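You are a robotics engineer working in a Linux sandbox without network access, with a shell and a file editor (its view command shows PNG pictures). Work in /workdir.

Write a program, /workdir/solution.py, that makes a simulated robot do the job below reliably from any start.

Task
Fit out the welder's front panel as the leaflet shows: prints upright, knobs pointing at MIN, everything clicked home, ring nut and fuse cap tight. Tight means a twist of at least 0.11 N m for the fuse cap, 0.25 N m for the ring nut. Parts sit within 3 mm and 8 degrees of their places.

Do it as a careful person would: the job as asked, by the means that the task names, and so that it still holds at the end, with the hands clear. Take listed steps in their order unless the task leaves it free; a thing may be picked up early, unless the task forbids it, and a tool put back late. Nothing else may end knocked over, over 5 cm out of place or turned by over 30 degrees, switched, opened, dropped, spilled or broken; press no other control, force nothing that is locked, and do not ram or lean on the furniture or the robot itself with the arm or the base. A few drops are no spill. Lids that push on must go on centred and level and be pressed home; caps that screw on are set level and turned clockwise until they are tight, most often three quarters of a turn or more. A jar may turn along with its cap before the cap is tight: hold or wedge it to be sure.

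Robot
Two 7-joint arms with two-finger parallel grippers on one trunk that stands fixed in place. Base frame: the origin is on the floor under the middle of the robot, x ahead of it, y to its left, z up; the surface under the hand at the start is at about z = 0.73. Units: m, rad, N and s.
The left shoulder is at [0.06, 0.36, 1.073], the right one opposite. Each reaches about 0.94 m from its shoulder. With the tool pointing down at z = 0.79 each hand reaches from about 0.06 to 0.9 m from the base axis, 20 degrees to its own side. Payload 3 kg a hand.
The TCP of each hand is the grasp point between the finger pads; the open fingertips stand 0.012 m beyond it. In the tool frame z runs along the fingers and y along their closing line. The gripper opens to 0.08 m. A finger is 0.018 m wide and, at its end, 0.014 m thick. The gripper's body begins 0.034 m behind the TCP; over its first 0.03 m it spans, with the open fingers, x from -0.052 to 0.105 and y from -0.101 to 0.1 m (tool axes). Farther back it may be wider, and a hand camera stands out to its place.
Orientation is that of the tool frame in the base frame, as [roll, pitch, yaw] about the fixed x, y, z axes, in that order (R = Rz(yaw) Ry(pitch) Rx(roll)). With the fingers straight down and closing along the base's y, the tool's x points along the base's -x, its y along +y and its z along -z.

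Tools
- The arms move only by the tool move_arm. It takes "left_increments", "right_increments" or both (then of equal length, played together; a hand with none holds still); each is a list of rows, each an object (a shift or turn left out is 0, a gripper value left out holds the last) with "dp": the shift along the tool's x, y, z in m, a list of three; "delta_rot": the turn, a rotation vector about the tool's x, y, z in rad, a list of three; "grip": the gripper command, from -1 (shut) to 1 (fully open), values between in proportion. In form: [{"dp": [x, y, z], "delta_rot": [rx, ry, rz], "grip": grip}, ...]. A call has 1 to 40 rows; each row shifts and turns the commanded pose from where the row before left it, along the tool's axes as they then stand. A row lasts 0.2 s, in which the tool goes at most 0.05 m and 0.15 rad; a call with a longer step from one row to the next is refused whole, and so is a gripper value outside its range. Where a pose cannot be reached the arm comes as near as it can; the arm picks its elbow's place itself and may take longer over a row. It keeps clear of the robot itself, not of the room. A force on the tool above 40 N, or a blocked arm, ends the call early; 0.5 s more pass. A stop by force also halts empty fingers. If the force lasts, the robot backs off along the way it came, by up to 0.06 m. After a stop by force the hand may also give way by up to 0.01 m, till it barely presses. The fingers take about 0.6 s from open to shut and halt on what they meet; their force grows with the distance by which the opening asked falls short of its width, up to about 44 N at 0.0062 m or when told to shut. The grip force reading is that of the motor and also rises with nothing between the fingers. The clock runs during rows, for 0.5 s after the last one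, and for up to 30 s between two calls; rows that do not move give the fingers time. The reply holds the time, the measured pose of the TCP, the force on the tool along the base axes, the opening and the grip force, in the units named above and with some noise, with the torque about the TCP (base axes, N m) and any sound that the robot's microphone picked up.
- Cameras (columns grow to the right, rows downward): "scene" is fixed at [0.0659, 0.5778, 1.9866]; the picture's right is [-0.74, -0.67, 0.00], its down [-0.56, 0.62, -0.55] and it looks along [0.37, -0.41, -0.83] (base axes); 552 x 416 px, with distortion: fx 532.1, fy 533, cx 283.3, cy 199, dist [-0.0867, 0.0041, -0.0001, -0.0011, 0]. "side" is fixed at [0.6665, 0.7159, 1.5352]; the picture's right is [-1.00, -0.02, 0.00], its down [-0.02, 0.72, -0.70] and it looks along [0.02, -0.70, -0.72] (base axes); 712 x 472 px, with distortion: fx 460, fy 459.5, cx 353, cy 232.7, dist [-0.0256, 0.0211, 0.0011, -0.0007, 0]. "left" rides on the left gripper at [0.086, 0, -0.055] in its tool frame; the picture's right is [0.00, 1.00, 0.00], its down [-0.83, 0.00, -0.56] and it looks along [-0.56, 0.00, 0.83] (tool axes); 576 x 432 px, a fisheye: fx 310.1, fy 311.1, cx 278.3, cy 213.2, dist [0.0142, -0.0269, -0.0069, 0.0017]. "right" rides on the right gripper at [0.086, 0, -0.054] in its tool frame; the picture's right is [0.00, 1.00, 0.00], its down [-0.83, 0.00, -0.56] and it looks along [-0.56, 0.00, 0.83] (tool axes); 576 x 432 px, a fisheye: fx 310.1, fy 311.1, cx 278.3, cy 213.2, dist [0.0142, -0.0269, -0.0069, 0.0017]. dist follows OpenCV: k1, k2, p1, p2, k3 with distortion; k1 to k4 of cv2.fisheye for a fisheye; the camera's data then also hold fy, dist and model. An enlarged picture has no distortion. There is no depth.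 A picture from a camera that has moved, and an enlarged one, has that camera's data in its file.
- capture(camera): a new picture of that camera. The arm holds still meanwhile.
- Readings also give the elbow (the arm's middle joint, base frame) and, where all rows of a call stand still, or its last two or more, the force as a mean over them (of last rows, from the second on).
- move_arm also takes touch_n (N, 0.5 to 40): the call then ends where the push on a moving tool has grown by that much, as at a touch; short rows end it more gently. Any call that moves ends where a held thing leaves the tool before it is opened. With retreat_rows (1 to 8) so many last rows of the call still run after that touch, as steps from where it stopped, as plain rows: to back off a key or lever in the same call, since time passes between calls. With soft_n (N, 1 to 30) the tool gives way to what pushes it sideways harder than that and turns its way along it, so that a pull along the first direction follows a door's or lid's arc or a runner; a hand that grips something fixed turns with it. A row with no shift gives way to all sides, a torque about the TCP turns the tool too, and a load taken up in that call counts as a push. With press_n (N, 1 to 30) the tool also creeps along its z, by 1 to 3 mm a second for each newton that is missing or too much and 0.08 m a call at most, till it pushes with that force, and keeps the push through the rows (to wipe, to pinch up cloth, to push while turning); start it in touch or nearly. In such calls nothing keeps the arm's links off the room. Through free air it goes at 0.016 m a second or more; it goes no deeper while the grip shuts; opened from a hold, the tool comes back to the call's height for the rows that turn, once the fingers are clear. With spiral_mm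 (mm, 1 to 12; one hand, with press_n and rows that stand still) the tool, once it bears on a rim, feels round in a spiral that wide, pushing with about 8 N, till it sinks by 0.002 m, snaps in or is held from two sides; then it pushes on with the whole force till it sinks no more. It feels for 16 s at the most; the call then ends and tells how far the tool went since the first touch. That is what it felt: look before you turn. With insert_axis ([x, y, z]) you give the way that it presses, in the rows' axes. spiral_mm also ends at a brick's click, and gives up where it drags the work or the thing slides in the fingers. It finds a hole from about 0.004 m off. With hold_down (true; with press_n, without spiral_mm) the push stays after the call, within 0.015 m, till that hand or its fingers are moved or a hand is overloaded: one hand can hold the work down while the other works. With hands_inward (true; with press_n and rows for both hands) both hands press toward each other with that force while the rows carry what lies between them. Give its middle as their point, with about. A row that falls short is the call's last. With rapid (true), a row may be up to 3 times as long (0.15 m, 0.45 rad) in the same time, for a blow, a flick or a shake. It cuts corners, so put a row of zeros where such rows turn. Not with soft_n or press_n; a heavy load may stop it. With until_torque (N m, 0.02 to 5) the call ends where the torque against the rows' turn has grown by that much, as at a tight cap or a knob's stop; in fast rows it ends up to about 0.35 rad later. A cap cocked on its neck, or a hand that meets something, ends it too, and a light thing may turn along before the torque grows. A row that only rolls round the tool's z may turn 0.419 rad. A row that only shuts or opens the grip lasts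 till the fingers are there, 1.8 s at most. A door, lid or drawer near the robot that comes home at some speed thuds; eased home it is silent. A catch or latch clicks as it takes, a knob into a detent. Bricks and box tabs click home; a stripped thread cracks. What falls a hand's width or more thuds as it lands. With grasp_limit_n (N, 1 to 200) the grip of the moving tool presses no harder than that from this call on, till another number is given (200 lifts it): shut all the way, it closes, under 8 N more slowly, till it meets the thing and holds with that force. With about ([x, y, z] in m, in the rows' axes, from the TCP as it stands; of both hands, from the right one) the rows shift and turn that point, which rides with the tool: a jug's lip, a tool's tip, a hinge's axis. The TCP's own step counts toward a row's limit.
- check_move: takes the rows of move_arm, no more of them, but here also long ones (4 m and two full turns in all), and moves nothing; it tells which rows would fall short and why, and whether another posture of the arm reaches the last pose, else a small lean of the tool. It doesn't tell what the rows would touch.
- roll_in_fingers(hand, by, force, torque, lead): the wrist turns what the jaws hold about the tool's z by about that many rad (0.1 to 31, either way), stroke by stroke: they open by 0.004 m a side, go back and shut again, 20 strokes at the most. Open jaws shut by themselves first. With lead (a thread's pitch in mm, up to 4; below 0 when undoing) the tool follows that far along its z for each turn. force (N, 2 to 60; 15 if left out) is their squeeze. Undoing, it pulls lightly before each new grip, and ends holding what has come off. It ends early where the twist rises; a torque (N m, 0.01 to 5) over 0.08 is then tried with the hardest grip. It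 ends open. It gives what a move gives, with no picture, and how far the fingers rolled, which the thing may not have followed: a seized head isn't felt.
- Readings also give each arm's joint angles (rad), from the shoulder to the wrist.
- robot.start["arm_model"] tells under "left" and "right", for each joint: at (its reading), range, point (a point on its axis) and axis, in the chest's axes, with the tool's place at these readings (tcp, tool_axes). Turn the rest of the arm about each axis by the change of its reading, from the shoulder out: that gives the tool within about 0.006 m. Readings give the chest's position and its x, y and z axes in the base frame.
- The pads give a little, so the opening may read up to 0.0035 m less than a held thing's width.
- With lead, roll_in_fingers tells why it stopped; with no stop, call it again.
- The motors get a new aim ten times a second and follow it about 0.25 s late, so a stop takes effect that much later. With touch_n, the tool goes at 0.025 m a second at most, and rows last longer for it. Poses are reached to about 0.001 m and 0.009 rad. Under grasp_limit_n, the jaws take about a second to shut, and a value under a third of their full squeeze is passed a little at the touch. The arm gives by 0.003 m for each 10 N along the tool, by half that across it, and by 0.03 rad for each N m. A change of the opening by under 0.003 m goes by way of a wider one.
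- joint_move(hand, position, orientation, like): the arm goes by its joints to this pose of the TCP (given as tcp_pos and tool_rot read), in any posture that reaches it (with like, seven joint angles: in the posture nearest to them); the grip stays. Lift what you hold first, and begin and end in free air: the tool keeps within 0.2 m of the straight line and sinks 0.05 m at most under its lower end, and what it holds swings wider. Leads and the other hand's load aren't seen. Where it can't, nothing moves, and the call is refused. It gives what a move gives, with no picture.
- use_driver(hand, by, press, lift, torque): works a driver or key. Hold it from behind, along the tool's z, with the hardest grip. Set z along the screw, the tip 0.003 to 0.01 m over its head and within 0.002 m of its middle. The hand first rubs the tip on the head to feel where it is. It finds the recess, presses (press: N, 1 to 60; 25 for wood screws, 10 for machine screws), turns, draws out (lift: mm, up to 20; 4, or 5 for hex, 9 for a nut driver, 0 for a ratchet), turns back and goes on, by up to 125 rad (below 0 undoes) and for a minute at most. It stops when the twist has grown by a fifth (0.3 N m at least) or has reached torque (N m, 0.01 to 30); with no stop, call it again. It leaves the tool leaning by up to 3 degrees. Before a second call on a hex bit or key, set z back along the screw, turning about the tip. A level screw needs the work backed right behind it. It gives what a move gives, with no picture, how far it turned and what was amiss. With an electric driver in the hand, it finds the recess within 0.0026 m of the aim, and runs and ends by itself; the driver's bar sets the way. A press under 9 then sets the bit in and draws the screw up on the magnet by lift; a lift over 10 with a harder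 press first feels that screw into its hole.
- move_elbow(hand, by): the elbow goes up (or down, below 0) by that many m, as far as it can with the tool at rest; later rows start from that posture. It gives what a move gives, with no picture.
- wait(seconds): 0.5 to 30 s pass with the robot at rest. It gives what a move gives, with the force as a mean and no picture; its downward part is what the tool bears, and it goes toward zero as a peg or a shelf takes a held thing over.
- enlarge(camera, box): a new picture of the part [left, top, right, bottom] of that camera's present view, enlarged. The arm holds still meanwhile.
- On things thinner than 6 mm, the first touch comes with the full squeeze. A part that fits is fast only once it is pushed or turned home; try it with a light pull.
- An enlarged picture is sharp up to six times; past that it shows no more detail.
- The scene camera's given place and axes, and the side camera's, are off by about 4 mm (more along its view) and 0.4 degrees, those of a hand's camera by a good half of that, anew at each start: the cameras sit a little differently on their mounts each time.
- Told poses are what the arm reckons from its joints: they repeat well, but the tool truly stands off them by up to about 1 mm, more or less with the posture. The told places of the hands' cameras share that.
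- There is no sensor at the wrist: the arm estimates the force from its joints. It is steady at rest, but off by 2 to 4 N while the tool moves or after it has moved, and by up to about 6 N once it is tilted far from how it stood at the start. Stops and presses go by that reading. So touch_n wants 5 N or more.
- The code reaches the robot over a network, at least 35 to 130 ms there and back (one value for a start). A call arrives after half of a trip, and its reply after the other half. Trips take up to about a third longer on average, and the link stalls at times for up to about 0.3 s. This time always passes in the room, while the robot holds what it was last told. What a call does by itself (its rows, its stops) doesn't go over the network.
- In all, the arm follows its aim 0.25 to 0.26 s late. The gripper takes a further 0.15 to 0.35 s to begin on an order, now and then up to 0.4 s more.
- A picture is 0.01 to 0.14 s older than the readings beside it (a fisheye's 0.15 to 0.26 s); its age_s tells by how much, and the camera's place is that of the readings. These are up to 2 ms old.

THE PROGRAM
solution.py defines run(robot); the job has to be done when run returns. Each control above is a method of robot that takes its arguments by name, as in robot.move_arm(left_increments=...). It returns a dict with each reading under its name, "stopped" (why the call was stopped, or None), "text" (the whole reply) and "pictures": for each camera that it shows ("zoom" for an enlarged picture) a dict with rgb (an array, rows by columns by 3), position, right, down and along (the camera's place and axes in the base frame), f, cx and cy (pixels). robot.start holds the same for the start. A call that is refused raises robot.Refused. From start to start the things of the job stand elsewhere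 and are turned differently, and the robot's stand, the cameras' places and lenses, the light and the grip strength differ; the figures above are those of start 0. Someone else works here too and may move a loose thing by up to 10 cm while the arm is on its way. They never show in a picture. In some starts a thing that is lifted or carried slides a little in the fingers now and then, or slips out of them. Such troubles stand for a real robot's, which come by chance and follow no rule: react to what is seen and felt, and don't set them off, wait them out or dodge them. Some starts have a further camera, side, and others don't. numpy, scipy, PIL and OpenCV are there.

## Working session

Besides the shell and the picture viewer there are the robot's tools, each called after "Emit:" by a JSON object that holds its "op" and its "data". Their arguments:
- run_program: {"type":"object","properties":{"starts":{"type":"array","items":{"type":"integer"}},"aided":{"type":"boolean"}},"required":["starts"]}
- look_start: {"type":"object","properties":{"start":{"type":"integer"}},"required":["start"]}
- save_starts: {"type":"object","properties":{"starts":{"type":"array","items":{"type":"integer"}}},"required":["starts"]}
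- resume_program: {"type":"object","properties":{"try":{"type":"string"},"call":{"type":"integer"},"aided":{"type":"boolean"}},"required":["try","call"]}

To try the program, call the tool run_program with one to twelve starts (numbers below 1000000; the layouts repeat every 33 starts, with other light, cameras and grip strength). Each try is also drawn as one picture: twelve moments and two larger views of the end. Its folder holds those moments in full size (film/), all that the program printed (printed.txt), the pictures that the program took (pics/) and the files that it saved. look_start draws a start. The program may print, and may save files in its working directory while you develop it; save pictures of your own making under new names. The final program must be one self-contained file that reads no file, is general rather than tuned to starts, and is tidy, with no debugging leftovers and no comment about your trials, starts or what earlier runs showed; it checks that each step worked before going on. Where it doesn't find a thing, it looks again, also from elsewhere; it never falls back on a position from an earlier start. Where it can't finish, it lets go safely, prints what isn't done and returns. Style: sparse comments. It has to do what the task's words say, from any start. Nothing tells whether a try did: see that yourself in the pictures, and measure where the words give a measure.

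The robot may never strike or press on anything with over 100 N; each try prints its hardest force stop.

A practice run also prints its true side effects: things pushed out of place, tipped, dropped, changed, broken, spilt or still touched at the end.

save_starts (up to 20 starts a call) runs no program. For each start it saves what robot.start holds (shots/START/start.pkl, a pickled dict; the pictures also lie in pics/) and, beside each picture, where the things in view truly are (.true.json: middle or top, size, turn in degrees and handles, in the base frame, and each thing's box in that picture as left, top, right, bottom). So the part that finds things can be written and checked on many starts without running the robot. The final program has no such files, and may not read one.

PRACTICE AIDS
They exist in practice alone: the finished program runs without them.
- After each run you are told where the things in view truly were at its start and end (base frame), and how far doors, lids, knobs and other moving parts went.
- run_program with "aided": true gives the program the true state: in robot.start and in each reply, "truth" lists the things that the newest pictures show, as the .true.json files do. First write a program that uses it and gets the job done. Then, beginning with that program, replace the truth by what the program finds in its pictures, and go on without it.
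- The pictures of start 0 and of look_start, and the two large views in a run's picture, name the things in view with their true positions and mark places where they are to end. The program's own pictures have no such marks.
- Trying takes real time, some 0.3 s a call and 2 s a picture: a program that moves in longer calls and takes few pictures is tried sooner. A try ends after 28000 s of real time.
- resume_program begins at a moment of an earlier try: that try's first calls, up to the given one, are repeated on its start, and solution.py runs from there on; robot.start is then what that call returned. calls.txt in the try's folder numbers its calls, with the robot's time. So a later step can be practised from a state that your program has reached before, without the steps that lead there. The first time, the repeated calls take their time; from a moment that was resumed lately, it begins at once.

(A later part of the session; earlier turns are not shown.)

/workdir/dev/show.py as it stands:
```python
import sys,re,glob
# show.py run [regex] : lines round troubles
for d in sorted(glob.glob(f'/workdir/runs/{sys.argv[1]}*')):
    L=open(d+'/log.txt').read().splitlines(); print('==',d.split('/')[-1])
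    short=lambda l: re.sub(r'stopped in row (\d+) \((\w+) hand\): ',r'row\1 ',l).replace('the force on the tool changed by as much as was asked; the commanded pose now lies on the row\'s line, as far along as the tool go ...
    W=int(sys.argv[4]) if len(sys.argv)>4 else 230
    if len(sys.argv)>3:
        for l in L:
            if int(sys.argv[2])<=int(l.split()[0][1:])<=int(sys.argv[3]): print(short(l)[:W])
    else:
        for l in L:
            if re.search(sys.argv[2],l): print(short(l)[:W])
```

View /workdir/view/a.png

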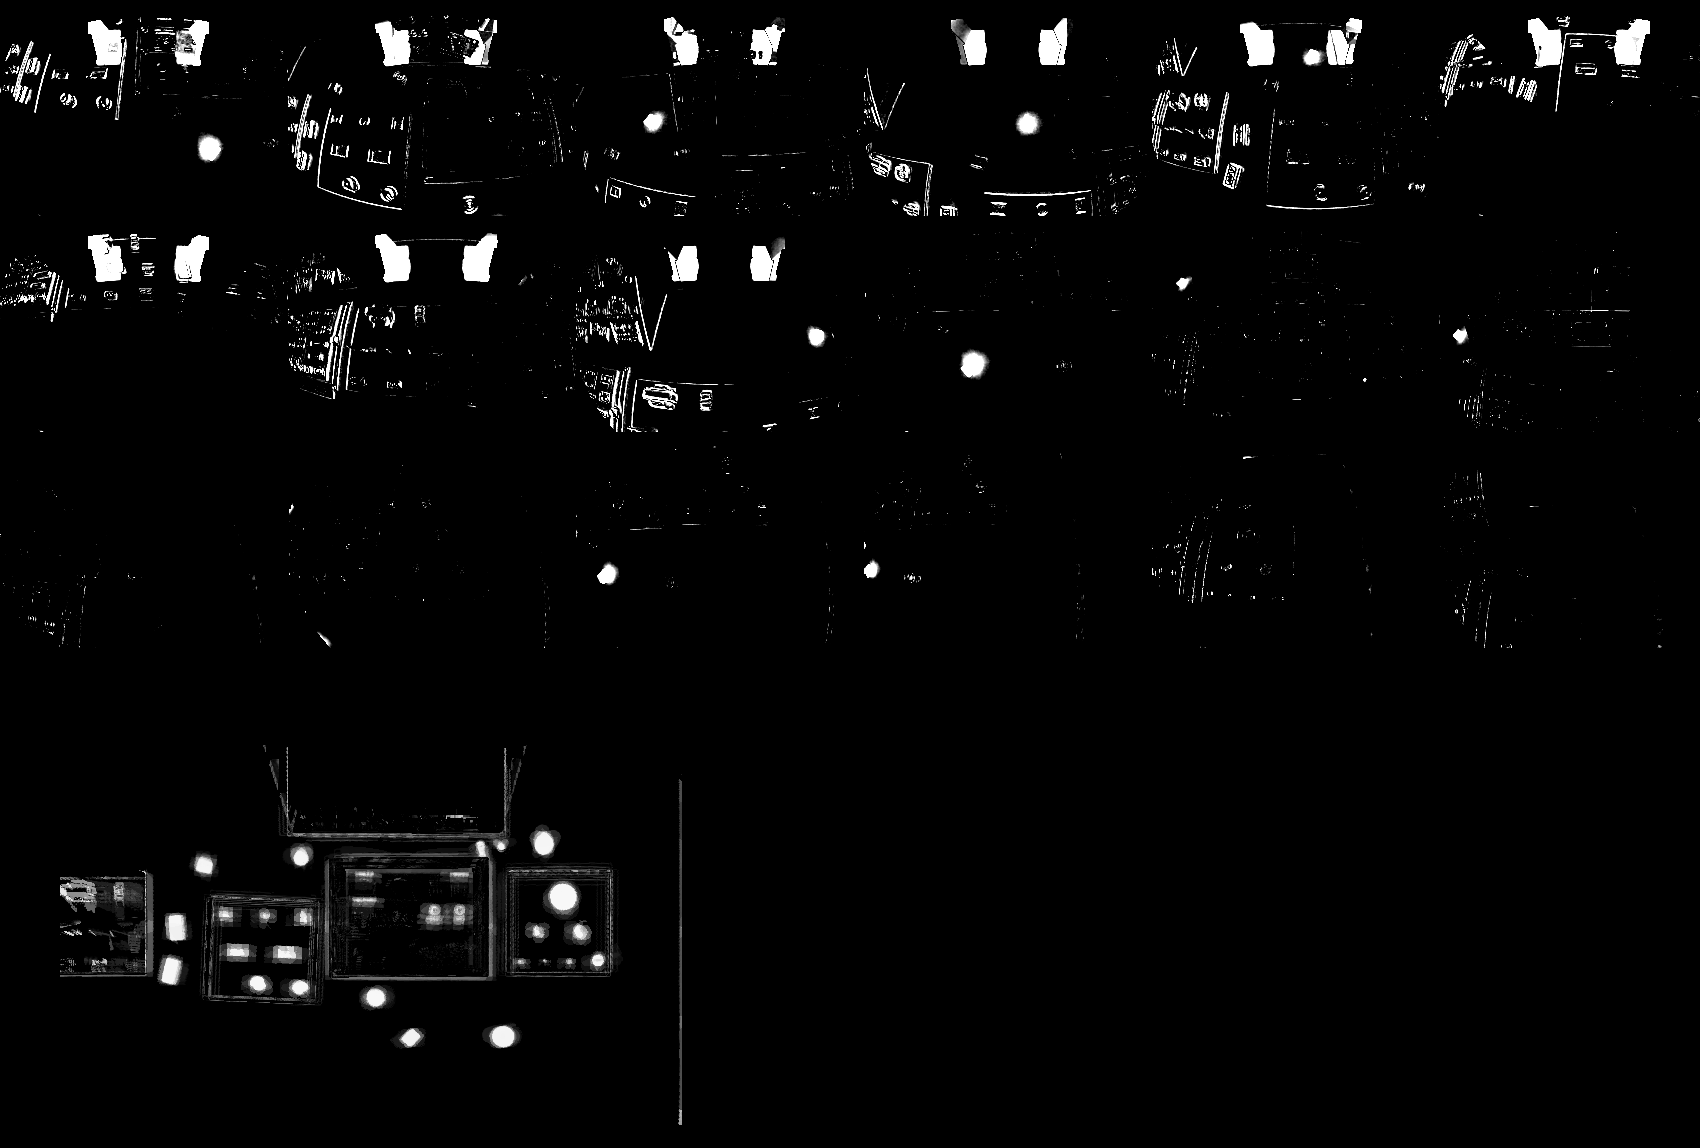

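Emit:
{"op": "run_program", "data": {"starts": [66,70,75,76,79,80,81,82,83,84,87,88], "aided": true}}

```text
start 66: the program ran to its end; ended at 1096 s after 504 calls; force stops 1, the hardest at 40 N; side effects: none; picture: runs/016_start66/film.png
truly, at the start (base frame, m): insulating bush middle [0.579, -0.497, 0.741], turned 100.0 degrees; torch connector middle [0.521, -0.253, 0.748], turned 121.0 degrees; panel fuse middle [0.625, -0.324, 0.75], turned -85.0 degrees; volt meter middle [0.516, 0.024, 0.742], turned 73.0 degrees; amp meter middle [0.789, 0.029, 0.747], turned -177.0 degrees; gas rocker middle [0.498, 0.334, 0.745], turned -20.0 degrees; power rocker middle [0.851, 0.372, 0.745], turned 32.0 degrees; voltage knob middle [0.594, 0.161, 0.763], turned -1.0 degrees; speed knob middle [0.596, 0.318, 0.763], turned -91.0 degrees; ready lens middle [0.554, -0.351, 0.745], turned -150.0 degrees; overheat lens middle [0.462, -0.425, 0.745], turned -9.0 degrees; minus terminal middle [0.874, 0.205, 0.745], turned 99.0 degrees; plus terminal middle [0.492, 0.174, 0.745], turned 43.0 degrees; ring nut middle [0.766, -0.343, 0.765], turned -85.0 degrees; fuse cap middle [0.642, -0.408, 0.765], turned -69.0 degrees; control parts board middle [0.667, 0.238, 0.742], turned -91.0 degrees
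truly, at the end (base frame, m): insulating bush middle [0.6, -0.102, 0.777], turned 162.0 degrees; torch connector middle [0.599, -0.103, 0.788], turned -88.0 degrees; volt meter middle [0.726, 0.018, 0.766], turned -90.0 degrees; amp meter middle [0.726, -0.052, 0.766], turned -90.0 degrees; gas rocker middle [0.726, -0.118, 0.769], turned -90.0 degrees; power rocker middle [0.726, -0.17, 0.769], turned -90.0 degrees; voltage knob middle [0.664, 0.018, 0.782], turned -89.0 degrees; speed knob middle [0.664, -0.052, 0.782], turned -90.0 degrees; ready lens middle [0.577, -0.271, 0.738], turned 177.0 degrees; overheat lens middle [0.676, -0.17, 0.769], turned 20.0 degrees; minus terminal middle [0.594, 0.03, 0.768], turned 100.0 degrees; plus terminal middle [0.594, -0.022, 0.768], turned 24.0 degrees; ring nut middle [0.6, -0.102, 0.785], turned -108.0 degrees; fuse cap middle [0.604, -0.174, 0.784], turned -91.0 degrees; relay middle [0.572, 0.484, 0.752], turned -90.0 degrees; terminal plug middle [0.572, 0.561, 0.748], turned -90.0 degrees
the ready lens has moved
there is no way to take the ready lens
not done: the ready lens
calls 504 clock 1096 real 1661

start 70: the program ran to its end; ended at 1286 s after 596 calls; force stops 0; side effects: none; picture: runs/016_start70/film.png
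truly, at the start (base frame, m): insulating bush middle [0.594, -0.234, 0.741], turned -177.0 degrees; torch connector middle [0.555, -0.478, 0.748], turned 153.0 degrees; panel fuse middle [0.679, -0.267, 0.75], turned -96.0 degrees; volt meter middle [0.868, 0.343, 0.742], turned 84.0 degrees; amp meter middle [0.691, 0.457, 0.742], turned -146.0 degrees; gas rocker middle [0.862, 0.113, 0.742], turned 175.0 degrees; power rocker middle [0.848, 0.247, 0.745], turned -116.0 degrees; voltage knob middle [0.621, 0.163, 0.744], turned -178.0 degrees; speed knob middle [0.628, 0.359, 0.763], turned -90.0 degrees; ready lens middle [0.611, -0.286, 0.745], turned 5.0 degrees; overheat lens middle [0.535, -0.313, 0.745], turned 131.0 degrees; minus terminal middle [0.517, 0.054, 0.745], turned 19.0 degrees; plus terminal middle [0.495, 0.245, 0.745], turned 135.0 degrees; ring nut middle [0.814, -0.31, 0.765], turned -96.0 degrees; fuse cap middle [0.669, -0.373, 0.765], turned -96.0 degrees; control parts board middle [0.7, 0.28, 0.742], turned -90.0 degrees
truly, at the end (base frame, m): insulating bush middle [0.65, -0.052, 0.777], turned -179.0 degrees; torch connector middle [0.65, -0.051, 0.788], turned -89.0 degrees; volt meter middle [0.776, 0.068, 0.766], turned -90.0 degrees; amp meter middle [0.776, -0.002, 0.766], turned -90.0 degrees; gas rocker middle [0.776, -0.068, 0.769], turned -90.0 degrees; power rocker middle [0.776, -0.12, 0.769], turned -90.0 degrees; voltage knob middle [0.714, 0.068, 0.782], turned -88.0 degrees; speed knob middle [0.714, -0.002, 0.782], turned -92.0 degrees; ready lens middle [0.726, -0.068, 0.769], turned -25.0 degrees; overheat lens middle [0.726, -0.12, 0.769], turned 102.0 degrees; minus terminal middle [0.644, 0.08, 0.768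], turned 29.0 degrees; plus terminal middle [0.644, 0.028, 0.768], turned 116.0 degrees; ring nut middle [0.65, -0.052, 0.785], turned -119.0 degrees; fuse cap middle [0.654, -0.124, 0.784], turned -98.0 degrees; relay middle [0.622, 0.534, 0.752], turned -90.0 degrees
the arm does not get to the gas rocker
calls 596 clock 1286 real 1862

start 75: the program ran to its end; ended at 1541 s after 797 calls; force stops 10, the hardest at 55 N; side effects: fp ring is still touched; pressed on wallx- with the arm or base; picture: runs/016_start75/film.png
truly, at the start (base frame, m): insulating bush middle [0.824, -0.329, 0.741], turned -167.0 degrees; torch connector middle [0.514, -0.524, 0.748], turned 84.0 degrees; panel fuse middle [0.574, -0.34, 0.75], turned -90.0 degrees; volt meter middle [0.802, 0.338, 0.742], turned 102.0 degrees; amp meter middle [0.447, 0.12, 0.742], turned -126.0 degrees; gas rocker middle [0.515, 0.277, 0.745], turned -50.0 degrees; power rocker middle [0.411, 0.206, 0.745], turned 14.0 degrees; voltage knob middle [0.577, 0.097, 0.743], turned 32.0 degrees; speed knob middle [0.59, 0.302, 0.763], turned -89.0 degrees; ready lens middle [0.606, -0.564, 0.745], turned 166.0 degrees; overheat lens middle [0.493, -0.433, 0.745], turned -80.0 degrees; minus terminal middle [0.466, 0.02, 0.745], turned 165.0 degrees; plus terminal middle [0.465, -0.069, 0.745], turned 104.0 degrees; ring nut middle [0.712, -0.37, 0.765], turned -90.0 degrees; fuse cap middle [0.576, -0.456, 0.765], turned 11.0 degrees; torch parts board middle [0.65, -0.37, 0.742], turned -90.0 degrees
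truly, at the end (base frame, m): insulating bush middle [0.62, -0.075, 0.792], turned 116.0 degrees; torch connector middle [0.629, -0.067, 0.788], turned -34.0 degrees; volt meter middle [0.726, 0.018, 0.766], turned -90.0 degrees; amp meter middle [0.726, -0.052, 0.766], turned -90.0 degrees; gas rocker middle [0.726, -0.118, 0.769], turned -90.0 degrees; power rocker middle [0.726, -0.17, 0.769], turned -90.0 degrees; voltage knob middle [0.36, -0.025, 0.744], turned 108.0 degrees; speed knob middle [0.591, 0.301, 0.763], turned -90.0 degrees; ready lens middle [0.676, -0.118, 0.769], turned -64.0 degrees; overheat lens middle [0.676, -0.17, 0.769], turned -50.0 degrees; minus terminal middle [0.594, 0.03, 0.768], turned 166.0 degrees; plus terminal middle [0.594, -0.022, 0.768], turned 104.0 degrees; ring nut middle [0.342, 0.361, 1.035], turned 45.0 degrees; fuse cap middle [0.576, -0.456, 0.765], turned 11.0 degrees; relay middle [0.572, 0.484, 0.752], turned -90.0 degrees; terminal plug middle [0.572, 0.561, 0.748], turned -90.0 degrees
the volt meter has moved
the volt meter slipped out of the fingers
the arm does not get to the gas rocker
the fingers do not get to the power rocker
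the power rocker slipped out of the fingers
the ring nut slipped out of the fingers
the ring nut cannot be carried there
the ring nut is not to be found
not done: the ring nut
the fuse cap is not to be found
not done: the fuse cap
the fingers do not get to the minus terminal
the fingers do not get to the voltage knob
the voltage knob is not to be found
not done: the voltage knob
the fingers do not get to the speed knob
the fingers do not get to the speed knob
the fingers do not get to the speed knob
not done: the speed knob
calls 797 clock 1541 real 2728

start 76: the program ran to its end; ended at 1251 s after 566 calls; force stops 0; side effects: none; picture: runs/016_start76/film.png
truly, at the start (base frame, m): insulating bush middle [0.545, -0.595, 0.741], turned -62.0 degrees; torch connector middle [0.487, -0.125, 0.748], turned -25.0 degrees; panel fuse middle [0.551, -0.368, 0.75], turned -95.0 degrees; volt meter middle [0.42, -0.062, 0.742], turned 70.0 degrees; amp meter middle [0.47, 0.239, 0.742], turned -21.0 degrees; gas rocker middle [0.651, 0.073, 0.745], turned 91.0 degrees; power rocker middle [0.754, 0.057, 0.745], turned -3.0 degrees; voltage knob middle [0.571, 0.071, 0.743], turned -158.0 degrees; speed knob middle [0.573, 0.268, 0.763], turned -88.0 degrees; ready lens middle [0.468, -0.426, 0.745], turned -28.0 degrees; overheat lens middle [0.425, -0.146, 0.745], turned -130.0 degrees; minus terminal middle [0.498, 0.079, 0.745], turned 99.0 degrees; plus terminal middle [0.803, 0.121, 0.745], turned -41.0 degrees; ring nut middle [0.686, -0.41, 0.765], turned -95.0 degrees; fuse cap middle [0.547, -0.425, 0.765], turned -60.0 degrees; control parts board middle [0.647, 0.192, 0.742], turned -88.0 degrees
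truly, at the end (base frame, m): insulating bush middle [0.599, -0.152, 0.777], turned 89.0 degrees; torch connector middle [0.599, -0.152, 0.788], turned -89.0 degrees; volt meter middle [0.726, -0.032, 0.766], turned -90.0 degrees; amp meter middle [0.726, -0.102, 0.766], turned -90.0 degrees; gas rocker middle [0.726, -0.168, 0.769], turned -90.0 degrees; power rocker middle [0.726, -0.22, 0.769], turned -90.0 degrees; voltage knob middle [0.664, -0.032, 0.782], turned -89.0 degrees; speed knob middle [0.664, -0.102, 0.782], turned -91.0 degrees; ready lens middle [0.676, -0.168, 0.769], turned 1.0 degrees; overheat lens middle [0.676, -0.22, 0.769], turned -170.0 degrees; minus terminal middle [0.594, -0.02, 0.768], turned 99.0 degrees; plus terminal middle [0.594, -0.072, 0.768], turned -40.0 degrees; ring nut middle [0.6, -0.152, 0.785], turned -59.0 degrees; fuse cap middle [0.604, -0.224, 0.784], turned -87.0 degrees; relay middle [0.572, 0.434, 0.752], turned -90.0 degrees; terminal plug middle [0.572, 0.511, 0.748], turned -90.0 degrees
the volt meter has moved
calls 566 clock 1251 real 1849

start 79: the program ran to its end; ended at 1138 s after 542 calls; force stops 0; side effects: none; picture: runs/016_start79/film.png
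truly, at the start (base frame, m): insulating bush middle [0.399, -0.277, 0.741], turned 26.0 degrees; torch connector middle [0.511, -0.125, 0.748], turned 109.0 degrees; panel fuse middle [0.634, -0.301, 0.75], turned -78.0 degrees; volt meter middle [0.459, 0.086, 0.742], turned -89.0 degrees; amp meter middle [0.678, 0.509, 0.742], turned -34.0 degrees; gas rocker middle [0.795, 0.059, 0.745], turned -168.0 degrees; power rocker middle [0.501, 0.517, 0.745], turned -103.0 degrees; voltage knob middle [0.616, 0.204, 0.744], turned 145.0 degrees; speed knob middle [0.56, 0.415, 0.763], turned -30.0 degrees; ready lens middle [0.648, -0.155, 0.745], turned -175.0 degrees; overheat lens middle [0.507, 0.139, 0.745], turned 39.0 degrees; minus terminal middle [0.791, 0.23, 0.745], turned -115.0 degrees; plus terminal middle [0.423, 0.155, 0.745], turned -123.0 degrees; ring nut middle [0.776, -0.302, 0.765], turned -78.0 degrees; fuse cap middle [0.656, -0.405, 0.765], turned -78.0 degrees; torch parts board middle [0.715, -0.315, 0.742], turned -78.0 degrees
truly, at the end (base frame, m): insulating bush middle [0.6, -0.002, 0.777], turned 49.0 degrees; torch connector middle [0.601, -0.002, 0.788], turned -93.0 degrees; volt meter middle [0.726, 0.118, 0.766], turned -89.0 degrees; amp meter middle [0.726, 0.048, 0.766], turned -90.0 degrees; gas rocker middle [0.726, -0.018, 0.769], turned -90.0 degrees; power rocker middle [0.726, -0.07, 0.769], turned -90.0 degrees; voltage knob middle [0.616, 0.204, 0.744], turned 145.0 degrees; speed knob middle [0.664, 0.048, 0.782], turned -92.0 degrees; ready lens middle [0.676, -0.018, 0.769], turned -9.0 degrees; overheat lens middle [0.676, -0.07, 0.769], turned -11.0 degrees; minus terminal middle [0.594, 0.13, 0.768],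 turned -155.0 degrees; plus terminal middle [0.594, 0.078, 0.768], turned -143.0 degrees; ring nut middle [0.6, -0.002, 0.785], turned -91.0 degrees; fuse cap middle [0.604, -0.074, 0.784], turned -98.0 degrees; relay middle [0.572, 0.584, 0.752], turned -90.0 degrees; control parts board middle [0.65, 0.33, 0.742], turned -90.0 degrees
the ready lens has moved
the insulating bush does not go in
there is no way to take the voltage knob
not done: the voltage knob
calls 542 clock 1138 real 1754

start 80: the program ran to its end; ended at 1192 s after 565 calls; force stops 0; side effects: none; picture: runs/016_start80/film.png
truly, at the start (base frame, m): insulating bush middle [0.762, -0.198, 0.741], turned 42.0 degrees; torch connector middle [0.494, -0.225, 0.748], turned -50.0 degrees; panel fuse middle [0.627, -0.293, 0.75], turned -99.0 degrees; volt meter middle [0.656, 0.452, 0.742], turned 108.0 degrees; amp meter middle [0.473, 0.274, 0.742], turned 11.0 degrees; gas rocker middle [0.855, 0.115, 0.742], turned -9.0 degrees; power rocker middle [0.82, 0.432, 0.745], turned -80.0 degrees; voltage knob middle [0.675, 0.148, 0.743], turned -13.0 degrees; speed knob middle [0.628, 0.359, 0.763], turned -90.0 degrees; ready lens middle [0.69, -0.497, 0.745], turned -51.0 degrees; overheat lens middle [0.529, -0.108, 0.745], turned -53.0 degrees; minus terminal middle [0.856, 0.233, 0.745], turned -31.0 degrees; plus terminal middle [0.527, 0.189, 0.745], turned -25.0 degrees; ring nut middle [0.759, -0.345, 0.765], turned -99.0 degrees; fuse cap middle [0.61, -0.398, 0.765], turned -99.0 degrees; torch parts board middle [0.698, -0.335, 0.742], turned -99.0 degrees
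truly, at the end (base frame, m): insulating bush middle [0.65, -0.052, 0.777], turned 30.0 degrees; torch connector middle [0.649, -0.052, 0.788], turned -89.0 degrees; volt meter middle [0.776, 0.068, 0.766], turned -90.0 degrees; amp meter middle [0.776, -0.002, 0.766], turned -90.0 degrees; gas rocker middle [0.776, -0.068, 0.769], turned -91.0 degrees; power rocker middle [0.776, -0.12, 0.769], turned -90.0 degrees; voltage knob middle [0.714, 0.068, 0.782], turned -89.0 degrees; speed knob middle [0.714, -0.002, 0.782], turned -92.0 degrees; ready lens middle [0.726, -0.068, 0.769], turned 69.0 degrees; overheat lens middle [0.726, -0.12, 0.769], turned -93.0 degrees; minus terminal middle [0.644, 0.08, 0.768], turned -61.0 degrees; plus terminal middle [0.644, 0.028, 0.768], turned -45.0 degrees; ring nut middle [0.65, -0.052, 0.785], turned -121.0 degrees; fuse cap middle [0.654, -0.124, 0.784], turned -96.0 degrees; torch parts board middle [0.698, -0.335, 0.742], turned -99.0 degrees; relay middle [0.622, 0.534, 0.752], turned -90.0 degrees
calls 565 clock 1192 real 1761

start 81: the program ran to its end; ended at 1154 s after 558 calls; force stops 0; side effects: pressed on wallx- with the arm or base; picture: runs/016_start81/film.png
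truly, at the start (base frame, m): insulating bush middle [0.533, -0.46, 0.741], turned 135.0 degrees; torch connector middle [0.518, -0.065, 0.748], turned 171.0 degrees; panel fuse middle [0.634, -0.291, 0.75], turned -92.0 degrees; volt meter middle [0.443, 0.377, 0.742], turned 76.0 degrees; amp meter middle [0.464, 0.079, 0.742], turned -108.0 degrees; gas rocker middle [0.552, -0.007, 0.745], turned 80.0 degrees; power rocker middle [0.875, 0.271, 0.745], turned 13.0 degrees; voltage knob middle [0.628, 0.202, 0.763], turned 0.0 degrees; speed knob middle [0.608, 0.265, 0.763], turned -104.0 degrees; ready lens middle [0.565, -0.266, 0.745], turned -175.0 degrees; overheat lens middle [0.916, -0.228, 0.745], turned 24.0 degrees; minus terminal middle [0.664, 0.451, 0.745], turned -152.0 degrees; plus terminal middle [0.925, 0.29, 0.745], turned 91.0 degrees; ring nut middle [0.772, -0.325, 0.765], turned -92.0 degrees; fuse cap middle [0.631, -0.398, 0.765], turned -92.0 degrees; control parts board middle [0.7, 0.28, 0.742], turned -90.0 degrees
truly, at the end (base frame, m): insulating bush middle [0.651, -0.051, 0.777], turned -157.0 degrees; torch connector middle [0.651, -0.051, 0.788], turned -91.0 degrees; volt meter middle [0.776, 0.068, 0.766], turned -90.0 degrees; amp meter middle [0.776, -0.002, 0.766], turned -89.0 degrees; gas rocker middle [0.776, -0.068, 0.769], turned -89.0 degrees; power rocker middle [0.776, -0.12, 0.769], turned -90.0 degrees; voltage knob middle [0.714, 0.068, 0.782], turned -90.0 degrees; speed knob middle [0.714, -0.002, 0.782], turned -90.0 degrees; ready lens middle [0.726, -0.068, 0.769], turned 146.0 degrees; overheat lens middle [0.726, -0.12, 0.769], turned 3.0 degrees; minus terminal middle [0.644, 0.08, 0.768],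 turned 149.0 degrees; plus terminal middle [0.644, 0.028, 0.768], turned 85.0 degrees; ring nut middle [0.65, -0.052, 0.785], turned -116.0 degrees; fuse cap middle [0.654, -0.124, 0.784], turned -98.0 degrees
the torch connector has moved
calls 558 clock 1154 real 1674

start 82: the program ran to its end; ended at 1104 s after 535 calls; force stops 0; side effects: none; picture: runs/016_start82/film.png
truly, at the start (base frame, m): insulating bush middle [0.486, -0.261, 0.741], turned 100.0 degrees; torch connector middle [0.475, -0.046, 0.748], turned 16.0 degrees; panel fuse middle [0.562, -0.326, 0.75], turned -88.0 degrees; volt meter middle [0.492, 0.432, 0.742], turned -161.0 degrees; amp meter middle [0.839, 0.331, 0.742], turned 17.0 degrees; gas rocker middle [0.418, 0.079, 0.745], turned 104.0 degrees; power rocker middle [0.888, 0.149, 0.745], turned 156.0 degrees; voltage knob middle [0.578, 0.152, 0.763], turned 0.0 degrees; speed knob middle [0.584, 0.329, 0.763], turned 127.0 degrees; ready lens middle [0.777, -0.297, 0.745], turned -19.0 degrees; overheat lens middle [0.431, -0.27, 0.745], turned 44.0 degrees; minus terminal middle [0.657, 0.402, 0.745], turned -164.0 degrees; plus terminal middle [0.512, 0.344, 0.745], turned 81.0 degrees; ring nut middle [0.702, -0.351, 0.765], turned -88.0 degrees; fuse cap middle [0.574, -0.414, 0.765], turned 41.0 degrees; relay middle [0.572, 0.484, 0.752], turned -90.0 degrees
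truly, at the end (base frame, m): insulating bush middle [0.599, -0.102, 0.777], turned 122.0 degrees; torch connector middle [0.599, -0.102, 0.788], turned -89.0 degrees; volt meter middle [0.726, 0.018, 0.766], turned -90.0 degrees; amp meter middle [0.726, -0.052, 0.766], turned -90.0 degrees; gas rocker middle [0.726, -0.118, 0.769], turned -89.0 degrees; power rocker middle [0.726, -0.17, 0.769], turned -90.0 degrees; voltage knob middle [0.664, 0.018, 0.782], turned -95.0 degrees; speed knob middle [0.664, -0.052, 0.782], turned -88.0 degrees; ready lens middle [0.676, -0.118, 0.769], turned 1.0 degrees; overheat lens middle [0.676, -0.17, 0.769], turned -16.0 degrees; minus terminal middle [0.594, 0.03, 0.768], turned 126.0 degrees; plus terminal middle [0.594, -0.022, 0.768], turned 20.0 degrees; ring nut middle [0.6, -0.102, 0.785], turned -138.0 degrees; fuse cap middle [0.604, -0.174, 0.784], turned -95.0 degrees; relay middle [0.572, 0.484, 0.752], turned -90.0 degrees; terminal plug middle [0.572, 0.561, 0.748], turned -90.0 degrees
the plus terminal slipped out of the fingers
calls 535 clock 1104 real 1642

start 83: the program ran to its end; ended at 1179 s after 561 calls; force stops 0; side effects: none; picture: runs/016_start83/film.png
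truly, at the start (base frame, m): insulating bush middle [0.421, -0.207, 0.741], turned -103.0 degrees; torch connector middle [0.806, -0.289, 0.748], turned -153.0 degrees; panel fuse middle [0.574, -0.289, 0.75], turned -90.0 degrees; volt meter middle [0.551, 0.457, 0.742], turned -14.0 degrees; amp meter middle [0.639, 0.446, 0.742], turned 4.0 degrees; gas rocker middle [0.762, 0.39, 0.745], turned 166.0 degrees; power rocker middle [0.855, 0.287, 0.745], turned 67.0 degrees; voltage knob middle [0.519, 0.199, 0.763], turned -3.0 degrees; speed knob middle [0.527, 0.284, 0.763], turned -94.0 degrees; ready lens middle [0.801, -0.203, 0.745], turned -38.0 degrees; overheat lens middle [0.794, -0.164, 0.738], turned -57.0 degrees; minus terminal middle [0.778, 0.197, 0.745], turned 86.0 degrees; plus terminal middle [0.498, 0.048, 0.745], turned 62.0 degrees; ring nut middle [0.7, -0.327, 0.765], turned 158.0 degrees; fuse cap middle [0.574, -0.396, 0.765], turned -90.0 degrees; torch parts board middle [0.65, -0.32, 0.742], turned -90.0 degrees
truly, at the end (base frame, m): torch connector middle [0.6, -0.051, 0.788], turned -92.0 degrees; volt meter middle [0.726, 0.068, 0.766], turned -89.0 degrees; amp meter middle [0.726, -0.002, 0.766], turned -90.0 degrees; gas rocker middle [0.726, -0.068, 0.769], turned -90.0 degrees; power rocker middle [0.726, -0.12, 0.769], turned -90.0 degrees; voltage knob middle [0.664, 0.068, 0.782], turned -89.0 degrees; speed knob middle [0.664, -0.002, 0.782], turned -91.0 degrees; ready lens middle [0.676, -0.068, 0.769], turned -48.0 degrees; overheat lens middle [0.676, -0.12, 0.769], turned -94.0 degrees; minus terminal middle [0.594, 0.08, 0.768], turned 46.0 degrees; plus terminal middle [0.594, 0.028, 0.768], turned 62.0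 degrees; ring nut middle [0.6, -0.052, 0.785], turned 132.0 degrees; fuse cap middle [0.604, -0.124, 0.784], turned -88.0 degrees; control parts board middle [0.594, 0.274, 0.742], turned -93.0 degrees; relay middle [0.572, 0.534, 0.752], turned -90.0 degrees; torch parts board middle [0.65, -0.32, 0.742], turned -90.0 degrees
the gas rocker has moved
the overheat lens has moved
calls 561 clock 1179 real 1690

start 84: the program ran to its end; ended at 1066 s after 492 calls; force stops 0; side effects: none; picture: runs/016_start84/film.png
truly, at the start (base frame, m): insulating bush middle [0.514, -0.187, 0.741], turned 108.0 degrees; torch connector middle [0.499, -0.092, 0.748], turned 18.0 degrees; panel fuse middle [0.642, -0.359, 0.75], turned -89.0 degrees; volt meter middle [0.536, 0.329, 0.742], turned -30.0 degrees; amp meter middle [0.929, 0.235, 0.742], turned 21.0 degrees; gas rocker middle [0.727, 0.108, 0.752], turned -55.0 degrees; power rocker middle [0.465, 0.016, 0.745], turned 10.0 degrees; voltage knob middle [0.628, 0.152, 0.763], turned 0.0 degrees; speed knob middle [0.617, 0.328, 0.763], turned -35.0 degrees; ready lens middle [0.559, -0.241, 0.745], turned 160.0 degrees; overheat lens middle [0.455, -0.287, 0.745], turned 153.0 degrees; minus terminal middle [0.533, 0.04, 0.745], turned -59.0 degrees; plus terminal middle [0.51, 0.238, 0.745], turned 51.0 degrees; ring nut middle [0.781, -0.388, 0.765], turned -89.0 degrees; fuse cap middle [0.657, -0.466, 0.765], turned -156.0 degrees; control parts board middle [0.7, 0.23, 0.742], turned -90.0 degrees
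truly, at the end (base frame, m): insulating bush middle [0.65, -0.102, 0.777], turned 128.0 degrees; torch connector middle [0.65, -0.102, 0.788], turned -89.0 degrees; volt meter middle [0.776, 0.018, 0.766], turned -90.0 degrees; amp meter middle [0.776, -0.052, 0.766], turned -90.0 degrees; gas rocker middle [0.725, 0.107, 0.745], turned -64.0 degrees; power rocker middle [0.776, -0.17, 0.769], turned -90.0 degrees; voltage knob middle [0.714, 0.018, 0.782], turned -90.0 degrees; speed knob middle [0.714, -0.052, 0.782], turned -89.0 degrees; ready lens middle [0.726, -0.118, 0.769], turned 141.0 degrees; overheat lens middle [0.726, -0.17, 0.769], turned 113.0 degrees; minus terminal middle [0.644, 0.03, 0.768], turned -49.0 degrees; plus terminal middle [0.644, -0.022, 0.768], turned 22.0 degrees; ring nut middle [0.65, -0.102, 0.785], turned -44.0 degrees; fuse cap middle [0.654, -0.174, 0.784], turned -90.0 degrees; relay middle [0.622, 0.484, 0.752], turned -90.0 degrees
the gas rocker has moved
the gas rocker has moved
the gas rocker has moved
not done: the gas rocker
calls 492 clock 1066 real 1572

start 87: the program ran to its end; ended at 1295 s after 599 calls; force stops 0; side effects: none; picture: runs/016_start87/film.png
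truly, at the start (base frame, m): insulating bush middle [0.891, -0.235, 0.741], turned -66.0 degrees; torch connector middle [0.422, -0.187, 0.748], turned -15.0 degrees; panel fuse middle [0.62, -0.27, 0.75], turned -92.0 degrees; volt meter middle [0.531, -0.038, 0.742], turned 162.0 degrees; amp meter middle [0.446, 0.066, 0.742], turned -123.0 degrees; gas rocker middle [0.459, 0.358, 0.745], turned 92.0 degrees; power rocker middle [0.911, 0.291, 0.745], turned -91.0 degrees; voltage knob middle [0.642, 0.148, 0.743], turned -33.0 degrees; speed knob middle [0.647, 0.452, 0.739], turned -3.0 degrees; ready lens middle [0.859, -0.324, 0.745], turned -104.0 degrees; overheat lens middle [0.469, -0.343, 0.745], turned 19.0 degrees; minus terminal middle [0.83, 0.207, 0.745], turned -39.0 degrees; plus terminal middle [0.496, 0.285, 0.745], turned -179.0 degrees; ring nut middle [0.757, -0.305, 0.765], turned -92.0 degrees; fuse cap middle [0.626, -0.358, 0.765], turned 126.0 degrees; control parts board middle [0.7, 0.28, 0.742], turned -90.0 degrees
truly, at the end (base frame, m): insulating bush middle [0.65, -0.051, 0.777], turned -90.0 degrees; torch connector middle [0.651, -0.051, 0.788], turned -84.0 degrees; volt meter middle [0.776, 0.068, 0.766], turned -90.0 degrees; amp meter middle [0.776, -0.002, 0.766], turned -90.0 degrees; gas rocker middle [0.776, -0.068, 0.769], turned -89.0 degrees; power rocker middle [0.776, -0.12, 0.769], turned -90.0 degrees; voltage knob middle [0.714, 0.068, 0.782], turned -90.0 degrees; speed knob middle [0.714, -0.002, 0.782], turned -94.0 degrees; ready lens middle [0.726, -0.068, 0.769], turned -85.0 degrees; overheat lens middle [0.726, -0.12, 0.769], turned -21.0 degrees; minus terminal middle [0.644, 0.08, 0.768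], turned -100.0 degrees; plus terminal middle [0.644, 0.028, 0.768], turned -169.0 degrees; ring nut middle [0.65, -0.052, 0.785], turned -104.0 degrees; fuse cap middle [0.654, -0.124, 0.784], turned -99.0 degrees; torch parts board middle [0.695, -0.303, 0.742], turned -92.0 degrees
calls 599 clock 1295 real 1758

start 88: the program ran to its end; ended at 1192 s after 586 calls; force stops 0; side effects: none; picture: runs/016_start88/film.png
truly, at the start (base frame, m): insulating bush middle [0.546, -0.466, 0.741], turned -67.0 degrees; torch connector middle [0.623, -0.303, 0.748], turned 33.0 degrees; panel fuse middle [0.719, -0.327, 0.75], turned -85.0 degrees; volt meter middle [0.589, 0.004, 0.742], turned -23.0 degrees; amp meter middle [0.517, 0.103, 0.742], turned 118.0 degrees; gas rocker middle [0.573, -0.073, 0.745], turned -166.0 degrees; power rocker middle [0.842, 0.387, 0.745], turned 169.0 degrees; voltage knob middle [0.691, 0.105, 0.743], turned -3.0 degrees; speed knob middle [0.704, 0.212, 0.763], turned -110.0 degrees; ready lens middle [0.754, -0.503, 0.745], turned 45.0 degrees; overheat lens middle [0.566, -0.366, 0.745], turned 151.0 degrees; minus terminal middle [0.899, 0.37, 0.745], turned -154.0 degrees; plus terminal middle [0.56, 0.251, 0.745], turned -140.0 degrees; ring nut middle [0.86, -0.347, 0.765], turned -85.0 degrees; fuse cap middle [0.728, -0.434, 0.765], turned -85.0 degrees; control parts board middle [0.761, 0.219, 0.742], turned -95.0 degrees
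truly, at the end (base frame, m): insulating bush middle [0.7, -0.103, 0.777], turned 2.0 degrees; torch connector middle [0.7, -0.102, 0.788], turned -85.0 degrees; volt meter middle [0.826, 0.018, 0.766], turned -91.0 degrees; amp meter middle [0.826, -0.052, 0.766], turned -90.0 degrees; gas rocker middle [0.826, -0.118, 0.769], turned -90.0 degrees; power rocker middle [0.826, -0.17, 0.769], turned -90.0 degrees; voltage knob middle [0.764, 0.018, 0.782], turned -94.0 degrees; speed knob middle [0.764, -0.052, 0.782], turned -90.0 degrees; ready lens middle [0.776, -0.118, 0.769], turned 76.0 degrees; overheat lens middle [0.776, -0.17, 0.769], turned -179.0 degrees; minus terminal middle [0.694, 0.03, 0.768], turned 166.0 degrees; plus terminal middle [0.694, -0.022, 0.768], turned -140.0 degrees; ring nut middle [0.7, -0.102, 0.785], turned -71.0 degrees; fuse cap middle [0.704, -0.174, 0.784], turned -97.0 degrees
the insulating bush does not go in
calls 586 clock 1192 real 1742
```

```bash
cd /workdir; ls runs/016_start81; head -c 1500 runs/016_start81/calls.txt; echo; python3 dev/show.py 016_start81 '  \.|check|!!|stage' | cut -c1-220
```

```text
calls.txt
data.pkl
film
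film.png
log.txt
pics
printed.txt
solution.py
1 2.8 s move_arm
2 5.5 s move_arm
3 8.1 s move_arm
4 8.1 s capture
5 10.7 s move_arm
6 10.8 s capture
7 12.6 s move_arm
8 12.7 s capture
9 14.9 s move_arm
10 15.0 s capture
11 16.8 s move_arm
12 16.9 s capture
13 18.7 s move_arm
14 18.8 s capture
15 21.6 s move_arm
16 21.6 s capture
17 23.5 s move_arm
18 23.5 s capture
19 25.4 s move_arm
20 25.4 s capture
21 28.8 s move_arm
22 31.4 s move_arm
23 31.4 s capture
24 33.2 s move_arm
25 33.3 s capture
26 35.1 s move_arm
27 35.2 s capture
28 37.4 s move_arm
29 37.5 s capture
30 39.3 s move_arm
31 39.4 s capture
32 41.3 s move_arm
33 41.3 s capture
34 44.4 s move_arm
35 44.5 s capture
36 46.3 s move_arm
37 46.3 s capture
38 48.1 s move_arm
39 48.2 s capture
40 63.0 s move_arm
41 63.1 s enlarge
42 65.3 s move_arm
43 65.4 s enlarge
44 68.5 s move_arm
45 68.6 s enlarge
46 71.8 s move_arm
47 71.9 s enlarge
48 73.7 s move_arm
49 73.8 s enlarge
50 78.0 s move_arm
51 79.3 s joint_move
52 85.2 s move_arm
53 85.3 s enlarge
54 88.3 s move_arm
55 88.4 s enlarge
56 92.0 s move_arm
57 92.0 s enlarge
58 93.9 s move_arm
59 93.9 s enlarge
60 96.9 s move_arm
61 97.0 s enlarge
62 118.8 s move_arm
63 119.0 s enlarge
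64 125.1 s move_arm
65 125.1 s enlarge
66 125.5 s check_move
67 129.7 s move_arm
68 129.7 s enlarge
69 130.6 s move_arm
70 132.6 s move_arm
71 133.4 s move_arm
72 134.1 s move_arm
73 135.8 s move_arm
74 137.2 s move_arm
75 142.7 s move_arm
76 143.7 s move_arm
77 144.4 s move_arm
78 144.5 s enlarge
79 146.1 s move_arm
80 152.3 s move_arm
81
== 016_start81
#146 plan power rocker left stage 5.4 pitch 25 at [0.0 0.0 24.0] w 25 open 37 rel 37 goal [0.44 0.01 0.73] tilt 0
#216 check right right hand would fall short: row 8, 9, 10, 11, 12 (row 8: joint 2, 7 at its end (1 is at the shoulder); short by 0.095 m and 0.0 rad; no clear posture reaches the last pose from here; it does with the to
#218 check right right hand would fall short: row 10, 11, 12, 13, 14 (row 10: joint 2, 7 at its end (1 is at the shoulder); short by 0.091 m and 0.017 rad; no clear posture reaches the last pose from here; it does with t
#219 plan overheat lens right stage 17.2 pitch 50 at [-3.9 -0.7 28.0] w 16 open 20 rel 28 goal [0.44 0.01 0.73] tilt 0
#237   . move_arm None row12 the arm was blocked (forearm on something outside) [[0.382, -0.13, 0.937]]
#239   . move_arm None row2 the arm was blocked (forearm on something outside) [[0.38, -0.135, 0.94]]
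#292 !! the torch connector has moved
#429   . move_arm None row13 the arm was blocked [[0.334, -0.355, 1.047]]
#435 check left left hand would fall short: row 19, 20 (row 19: the arm would meet the robot's body; short by 0.038 m and 0.419 rad; another posture of the arm reaches the last pose)
#438 check left left hand would fall short: row 19, 20 (row 19: the arm would meet the robot's body; short by 0.038 m and 0.419 rad; another posture of the arm reaches the last pose)
#439 plan plus terminal left stage 16.4 pitch 30 at [-3.5 2.0 36.0] w 31 open 35 rel 43 goal [0.45 0 0.73] tilt 0
```

```bash
cd /workdir; python3 dev/show.py 016_start75 '  \.|check|!!|plan|insert|grip|blocked|put down|roll' | cut -c1-200 | head -120
```

```text
== 016_start75
#66 plan volt meter left final 0.9 pitch 0 at [0.0 0.0 30.2] w 49 open 61 rel 61 goal [0.7244 0.0179 0.7533] tilt 0
#68 !! the volt meter has moved
#85 plan volt meter left final 0.8 pitch 0 at [0.0 0.0 30.2] w 49 open 61 rel 61 goal [0.7244 0.0179 0.7533] tilt 0
#93 grip 47.9 of 49.0 [-0.8, 0.1, 0]
#94   . move_arm None row4 the held thing left the tool [[0.793, 0.266, 0.805]]
#95 !! the volt meter slipped out of the fingers
#108 plan volt meter left final 0.8 pitch 0 at [0.0 0.0 30.2] w 49 open 61 rel 61 goal [0.7244 0.0179 0.7533] tilt 0
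#116 grip 47.9 of 49.0 [-0.1, -1.7, 0.1]
#126 insert [2.2 -0.1 1.4] snap None 47.9 [-0.1, -2.1, 0.4]
#138 plan amp meter right final 1.3 pitch 0 at [0.0 0.0 30.2] w 30 open 42 rel 37 goal [0.7259 -0.0521 0.754] tilt 0
#146 grip 28.9 of 30.0 [-0.5, -1.4, 1.5]
#156 insert [-0.2 1.3 0.4] snap None 28.9 [0.5, 0.4, 0.4]
#166   . move_arm None row17 the arm was blocked (forearm on something outside) [[0.381, -0.198, 1.003]]
#167 plan gas rocker right final 0.5 pitch 0 at [0.0 0.0 30.2] w 25 open 37 rel 37 goal [0.7259 -0.1181 0.754] tilt 0
#168   . move_arm None row2 the arm was blocked (forearm on something outside) [[0.375, -0.21, 1.005]]
#170   . move_arm None row15 the arm was blocked (forearm on something outside) [[0.371, -0.219, 1.005]]
#170 !! the arm does not get to the gas rocker
#171   . move_arm None row2 the arm was blocked (forearm on something outside) [[0.366, -0.23, 1.008]]
#172   . move_arm None row1 the arm was blocked (forearm on something outside) [[0.367, -0.231, 1.007]]
#178   . move_arm None row15 the arm was blocked (forearm on something outside) [[0.372, -0.217, 1.007]]
#179 plan gas rocker left final 1.4 pitch 10 at [0.0 0.0 31.6] w 25 open 37 rel 37 goal [0.7245 -0.1181 0.7533] tilt 0
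#180   . move_arm None row2 the arm was blocked [[0.366, -0.232, 1.01]]
#186 grip 23.8 of 24.6 [0.8, 0, -0.2]
#194 insert [1.7 -0.2 0.8] snap None 23.8 [-2, -1, 1.2]
#200   . move_arm None row2 the arm was blocked [[0.362, -0.247, 1.014]]
#205   . move_arm None row17 the arm was blocked (forearm on something outside) [[0.354, -0.191, 0.994]]
#206 plan power rocker right final 0.3 pitch 0 at [0.0 0.0 30.2] w 25 open 37 rel 37 goal [0.726 -0.1701 0.754] tilt 0
#207   . move_arm None row2 the arm was blocked [[0.354, -0.193, 0.994]]
#214 blocked [-1.044 0.9299 -0.6] None
#215 !! the fingers do not get to the power rocker
#216   . move_arm None row15 the arm was blocked (forearm on something outside) [[0.352, -0.193, 0.994]]
#221   . move_arm None row16 the arm was blocked (forearm on something outside) [[0.354, -0.187, 0.993]]
#222 plan power rocker right final 1.6 pitch 20 at [0.0 0.0 32.6] w 25 open 37 rel 37 goal [0.726 -0.1701 0.754] tilt 0
#223   . move_arm None row2 the arm was blocked (forearm on something outside) [[0.353, -0.197, 0.996]]
#231 grip 23.8 of 24.6 [-0.5, -0.2, 1.2]
#233   . move_arm None row20 the held thing left the tool [[0.717, -0.164, 0.863]]
#234 !! the power rocker slipped out of the fingers
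#251 plan power rocker right final 0.3 pitch 0 at [0.0 0.0 30.2] w 25 open 37 rel 37 goal [0.726 -0.1701 0.754] tilt 0
#259 grip 23.8 of 24.6 [-0.6, -0.4, 1.4]
#269 insert [-0.3 0.2 1.3] snap None 23.8 [-1, -0.5, 1.9]
#277 plan ready lens right final 0.5 pitch 0 at [0.0 0.0 30.2] w 16 open 28 rel 28 goal [0.6759 -0.1182 0.754] tilt 0
#285 grip 15.3 of 16.5 [-1.6, -1.8, -0.5]
#293 insert [-0.1328 0.57 0.8069] snap None 15.3 [0.3, -0.1, 0.7]
#301 plan overheat lens right final 0.2 pitch 0 at [0.0 0.0 30.2] w 16 open 28 rel 28 goal [0.676 -0.1702 0.754] tilt 0
#309 grip 15.3 of 16.3 [-0.1, -1.8, 1]
#317 insert [0.0343 0.67 -0.2931] snap None 15.3 [-0.3, -0.2, 1.1]
#325 plan insulating bush right final 0.4 pitch 0 at [0.0 0.0 28.0] w 38 open 50 rel 50 goal [0.5999 -0.1022 0.766] tilt 0
#333 grip 37.7 of 38.0 [-0.6, 1, 0]
#342 insert [-0.2227 0.518 0.0069]  None 37.4 [-9.1, -5.9, 11.7]
#350 plan torch connector right final 0.3 pitch 0 at [0.0 0.0 36.0] w 26 open 38 rel 38 goal [0.5999 -0.1022 0.77] tilt 0
#356 grip 25.5 of 25.7 [1, 1, 0.7]
#366 insert [-1.3 -1.5 1.9]  None 25.2 [-0.2, -0.2, 1]
#376 plan ring nut right final 0.5 pitch 0 at [0.0 0.0 20.0] w 51 open 63 rel 63 goal [0.5999 -0.1022 0.7793] tilt 0
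#384 grip 50.7 of 51.1 [-0.7, -0.3, 1.4]
#394 insert [-0.4 0.5 6.0]  None 49.6 [0.1, 0, 0.2]
#396   . move_arm None row2 the held thing left the tool [[0.6, -0.1, 0.83]]
#397 !! the ring nut slipped out of the fingers
#405 plan ring nut left final 0.5 pitch 0 at [0.0 0.0 20.0] w 51 open 63 rel 63 goal [0.5985 -0.1022 0.7786] tilt 0
#413 grip 50.0 of 51.1 [3.7, 0.1, -1.4]
#414   . move_arm None row3 the force on the tool passed its limit at 44 N (the readings are from after the stop) [[0.6, -0.102, 0.802]]
#416   . move_arm None row2 the force on the tool passed its limit at 45 N (the readings are from after the stop) [[0.599, -0.101, 0.804]]
#418   . move_arm None row2 the force on the tool passed its limit at 49 N (the readings are from after the stop) [[0.599, -0.101, 0.804]]
#420   . move_arm None row2 the force on the tool passed its limit at 45 N (the readings are from after the stop) [[0.599, -0.101, 0.804]]
#421   . move_arm None row2 the force on the tool passed its limit at 55 N (the readings are from after the stop) [[0.6, -0.101, 0.804]]
#423   . move_arm None row2 the force on the tool passed its limit at 43 N (the readings are from after the stop) [[0.6, -0.101, 0.805]]
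#424 !! the ring nut cannot be carried there
#425   . move_arm None row2 the force on the tool passed its limit at 40 N (the readings are from after the stop) [[0.6, -0.101, 0.805]]
#435   . move_arm None row2 the force on the tool passed its limit at 45 N (the readings are from after the stop) [[0.6, -0.101, 0.805]]
#436   . move_arm None row2 the force on the tool passed its limit at 42 N (the readings are from after the stop) [[0.6, -0.101, 0.805]]
#438   . move_arm None row2 the force on the tool passed its limit at 40 N (the readings are from after the stop) [[0.6, -0.101, 0.805]]
#479 !! the ring nut is not to be found
#479 !! not done: the ring nut
#494 plan fuse right final 0.1 pitch 0 at [0.0 0.0 35.5] w 5 open 17 rel 17 goal [0.604 -0.1742 0.758] tilt 0
#502 grip 5.4 of 5.3 [-1.5, -1.1, 0.2]
#512 insert [-0.6 1.8 -3.4]  None 5.4 [-0.8, -0.8, 0]
#522 plan fuse cap right stage 22.9 pitch 160 at [6.1 5.1 4.0] w 22 open 29 rel 29 goal [0.3593 -0.0269 0.7464] tilt 105
#528 grip 27.9 of 22.4 [-1.5, -1.9, 2.6]
#531   . move_arm None row5 touch [[0.365, -0.025, 0.756]]
#532 put down [0.4 -0.1 2.5] None
#612 !! the fuse cap is not to be found
#612 !! not done: the fuse cap
#619 plan plus terminal right final 0.3 pitch 0 at [0.0 0.0 31.0] w 31 open 43 rel 43 goal [0.5939 -0.0222 0.754] tilt 0
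#627 grip 30.9 of 31.1 [0.4, -1.5, 1.5]
#635 insert [-0.1 0.7 -1.5] snap None 30.9 [-0.2, -1.8, 2]
#645 plan minus terminal left final 0.3 pitch 0 at [0.0 0.0 31.0] w 31 open 43 rel 43 goal [0.5924 0.0298 0.7533] tilt 0
#650   . move_arm None row4 touch [[0.465, 0.02, 0.784]]
#650 blocked [1.2 -0.2 23.0] row4 touch
#651 !! the fingers do not get to the minus terminal
#657 plan minus terminal right final 0.3 pitch 0 at [0.0 0.0 31.0] w 31 open 43 rel 43 goal [0.5938 0.0298 0.754] tilt 0
#665 grip 31.3 of 31.1 [-1, -0.9, 0.8]
#675 insert [0.1 0.4 -1.6] snap None 31.3 [0, -1, 1.6]
#680 plan voltage knob left stage 7.5 pitch 80 at [0.0 8.0 16.0] w 24 open 41 rel 36 goal [0.4467 0.0019 0.736] tilt 25
#684   . move_arm None row3 touch [[0.379, -0.026, 0.779]]
#684 blocked [0.7 -1.8 28.3] row3 touch
#685 !! the fingers do not get to the voltage knob
#701   . move_arm None row22 the arm was blocked [[0.36, -0.267, 1.021]]
#720   . move_arm None row12 the arm was blocked (forearm on something outside) [[0.333, 0.362, 1.047]]
#721   . move_arm None row2 the arm was blocked (forearm on something outside) [[0.359, -0.27, 1.022]]
#722   . move_arm None row3 the arm was blocked (forearm on something outside) [[0.356, -0.279, 1.024]]
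#756 !! the voltage knob is not to be found
#756 !! not done: the voltage knob
#765 plan speed knob left final 0.2 pitch 0 at [0.0 0.0 18.0] w 23 open 35 rel 35 goal [0.6624 -0.0522 0.7723] tilt 0
#772   . move_arm None row4 touch [[0.589, 0.301, 0.796]]
#772 blocked [0.3 -0.4 24.1] row4 touch
#773 !! the fingers do not get to the speed knob
#778 plan speed knob left final 0.2 pitch 0 at [0.0 0.0 18.0] w 24 open 36 rel 36 goal [0.6624 -0.0522 0.7723] tilt 0
#783   . move_arm None row7 touch [[0.588, 0.302, 0.78]]
#783 blocked [-0.5 0.4 8.2] row7 touch
#784 !! the fingers do not get to the speed knob
#789 plan speed knob left final 0.2 pitch 0 at [0.0 0.0 18.0] w 23 open 35 rel 35 goal [0.6624 -0.0522 0.7723] tilt 0
#794   . move_arm None row4 touch [[0.588, 0.301, 0.796]]
#794 blocked [-0.3 0.0 23.6] row4 touch
#795 !! the fingers do not get to the speed knob
#795 !! not done: the speed knob
```

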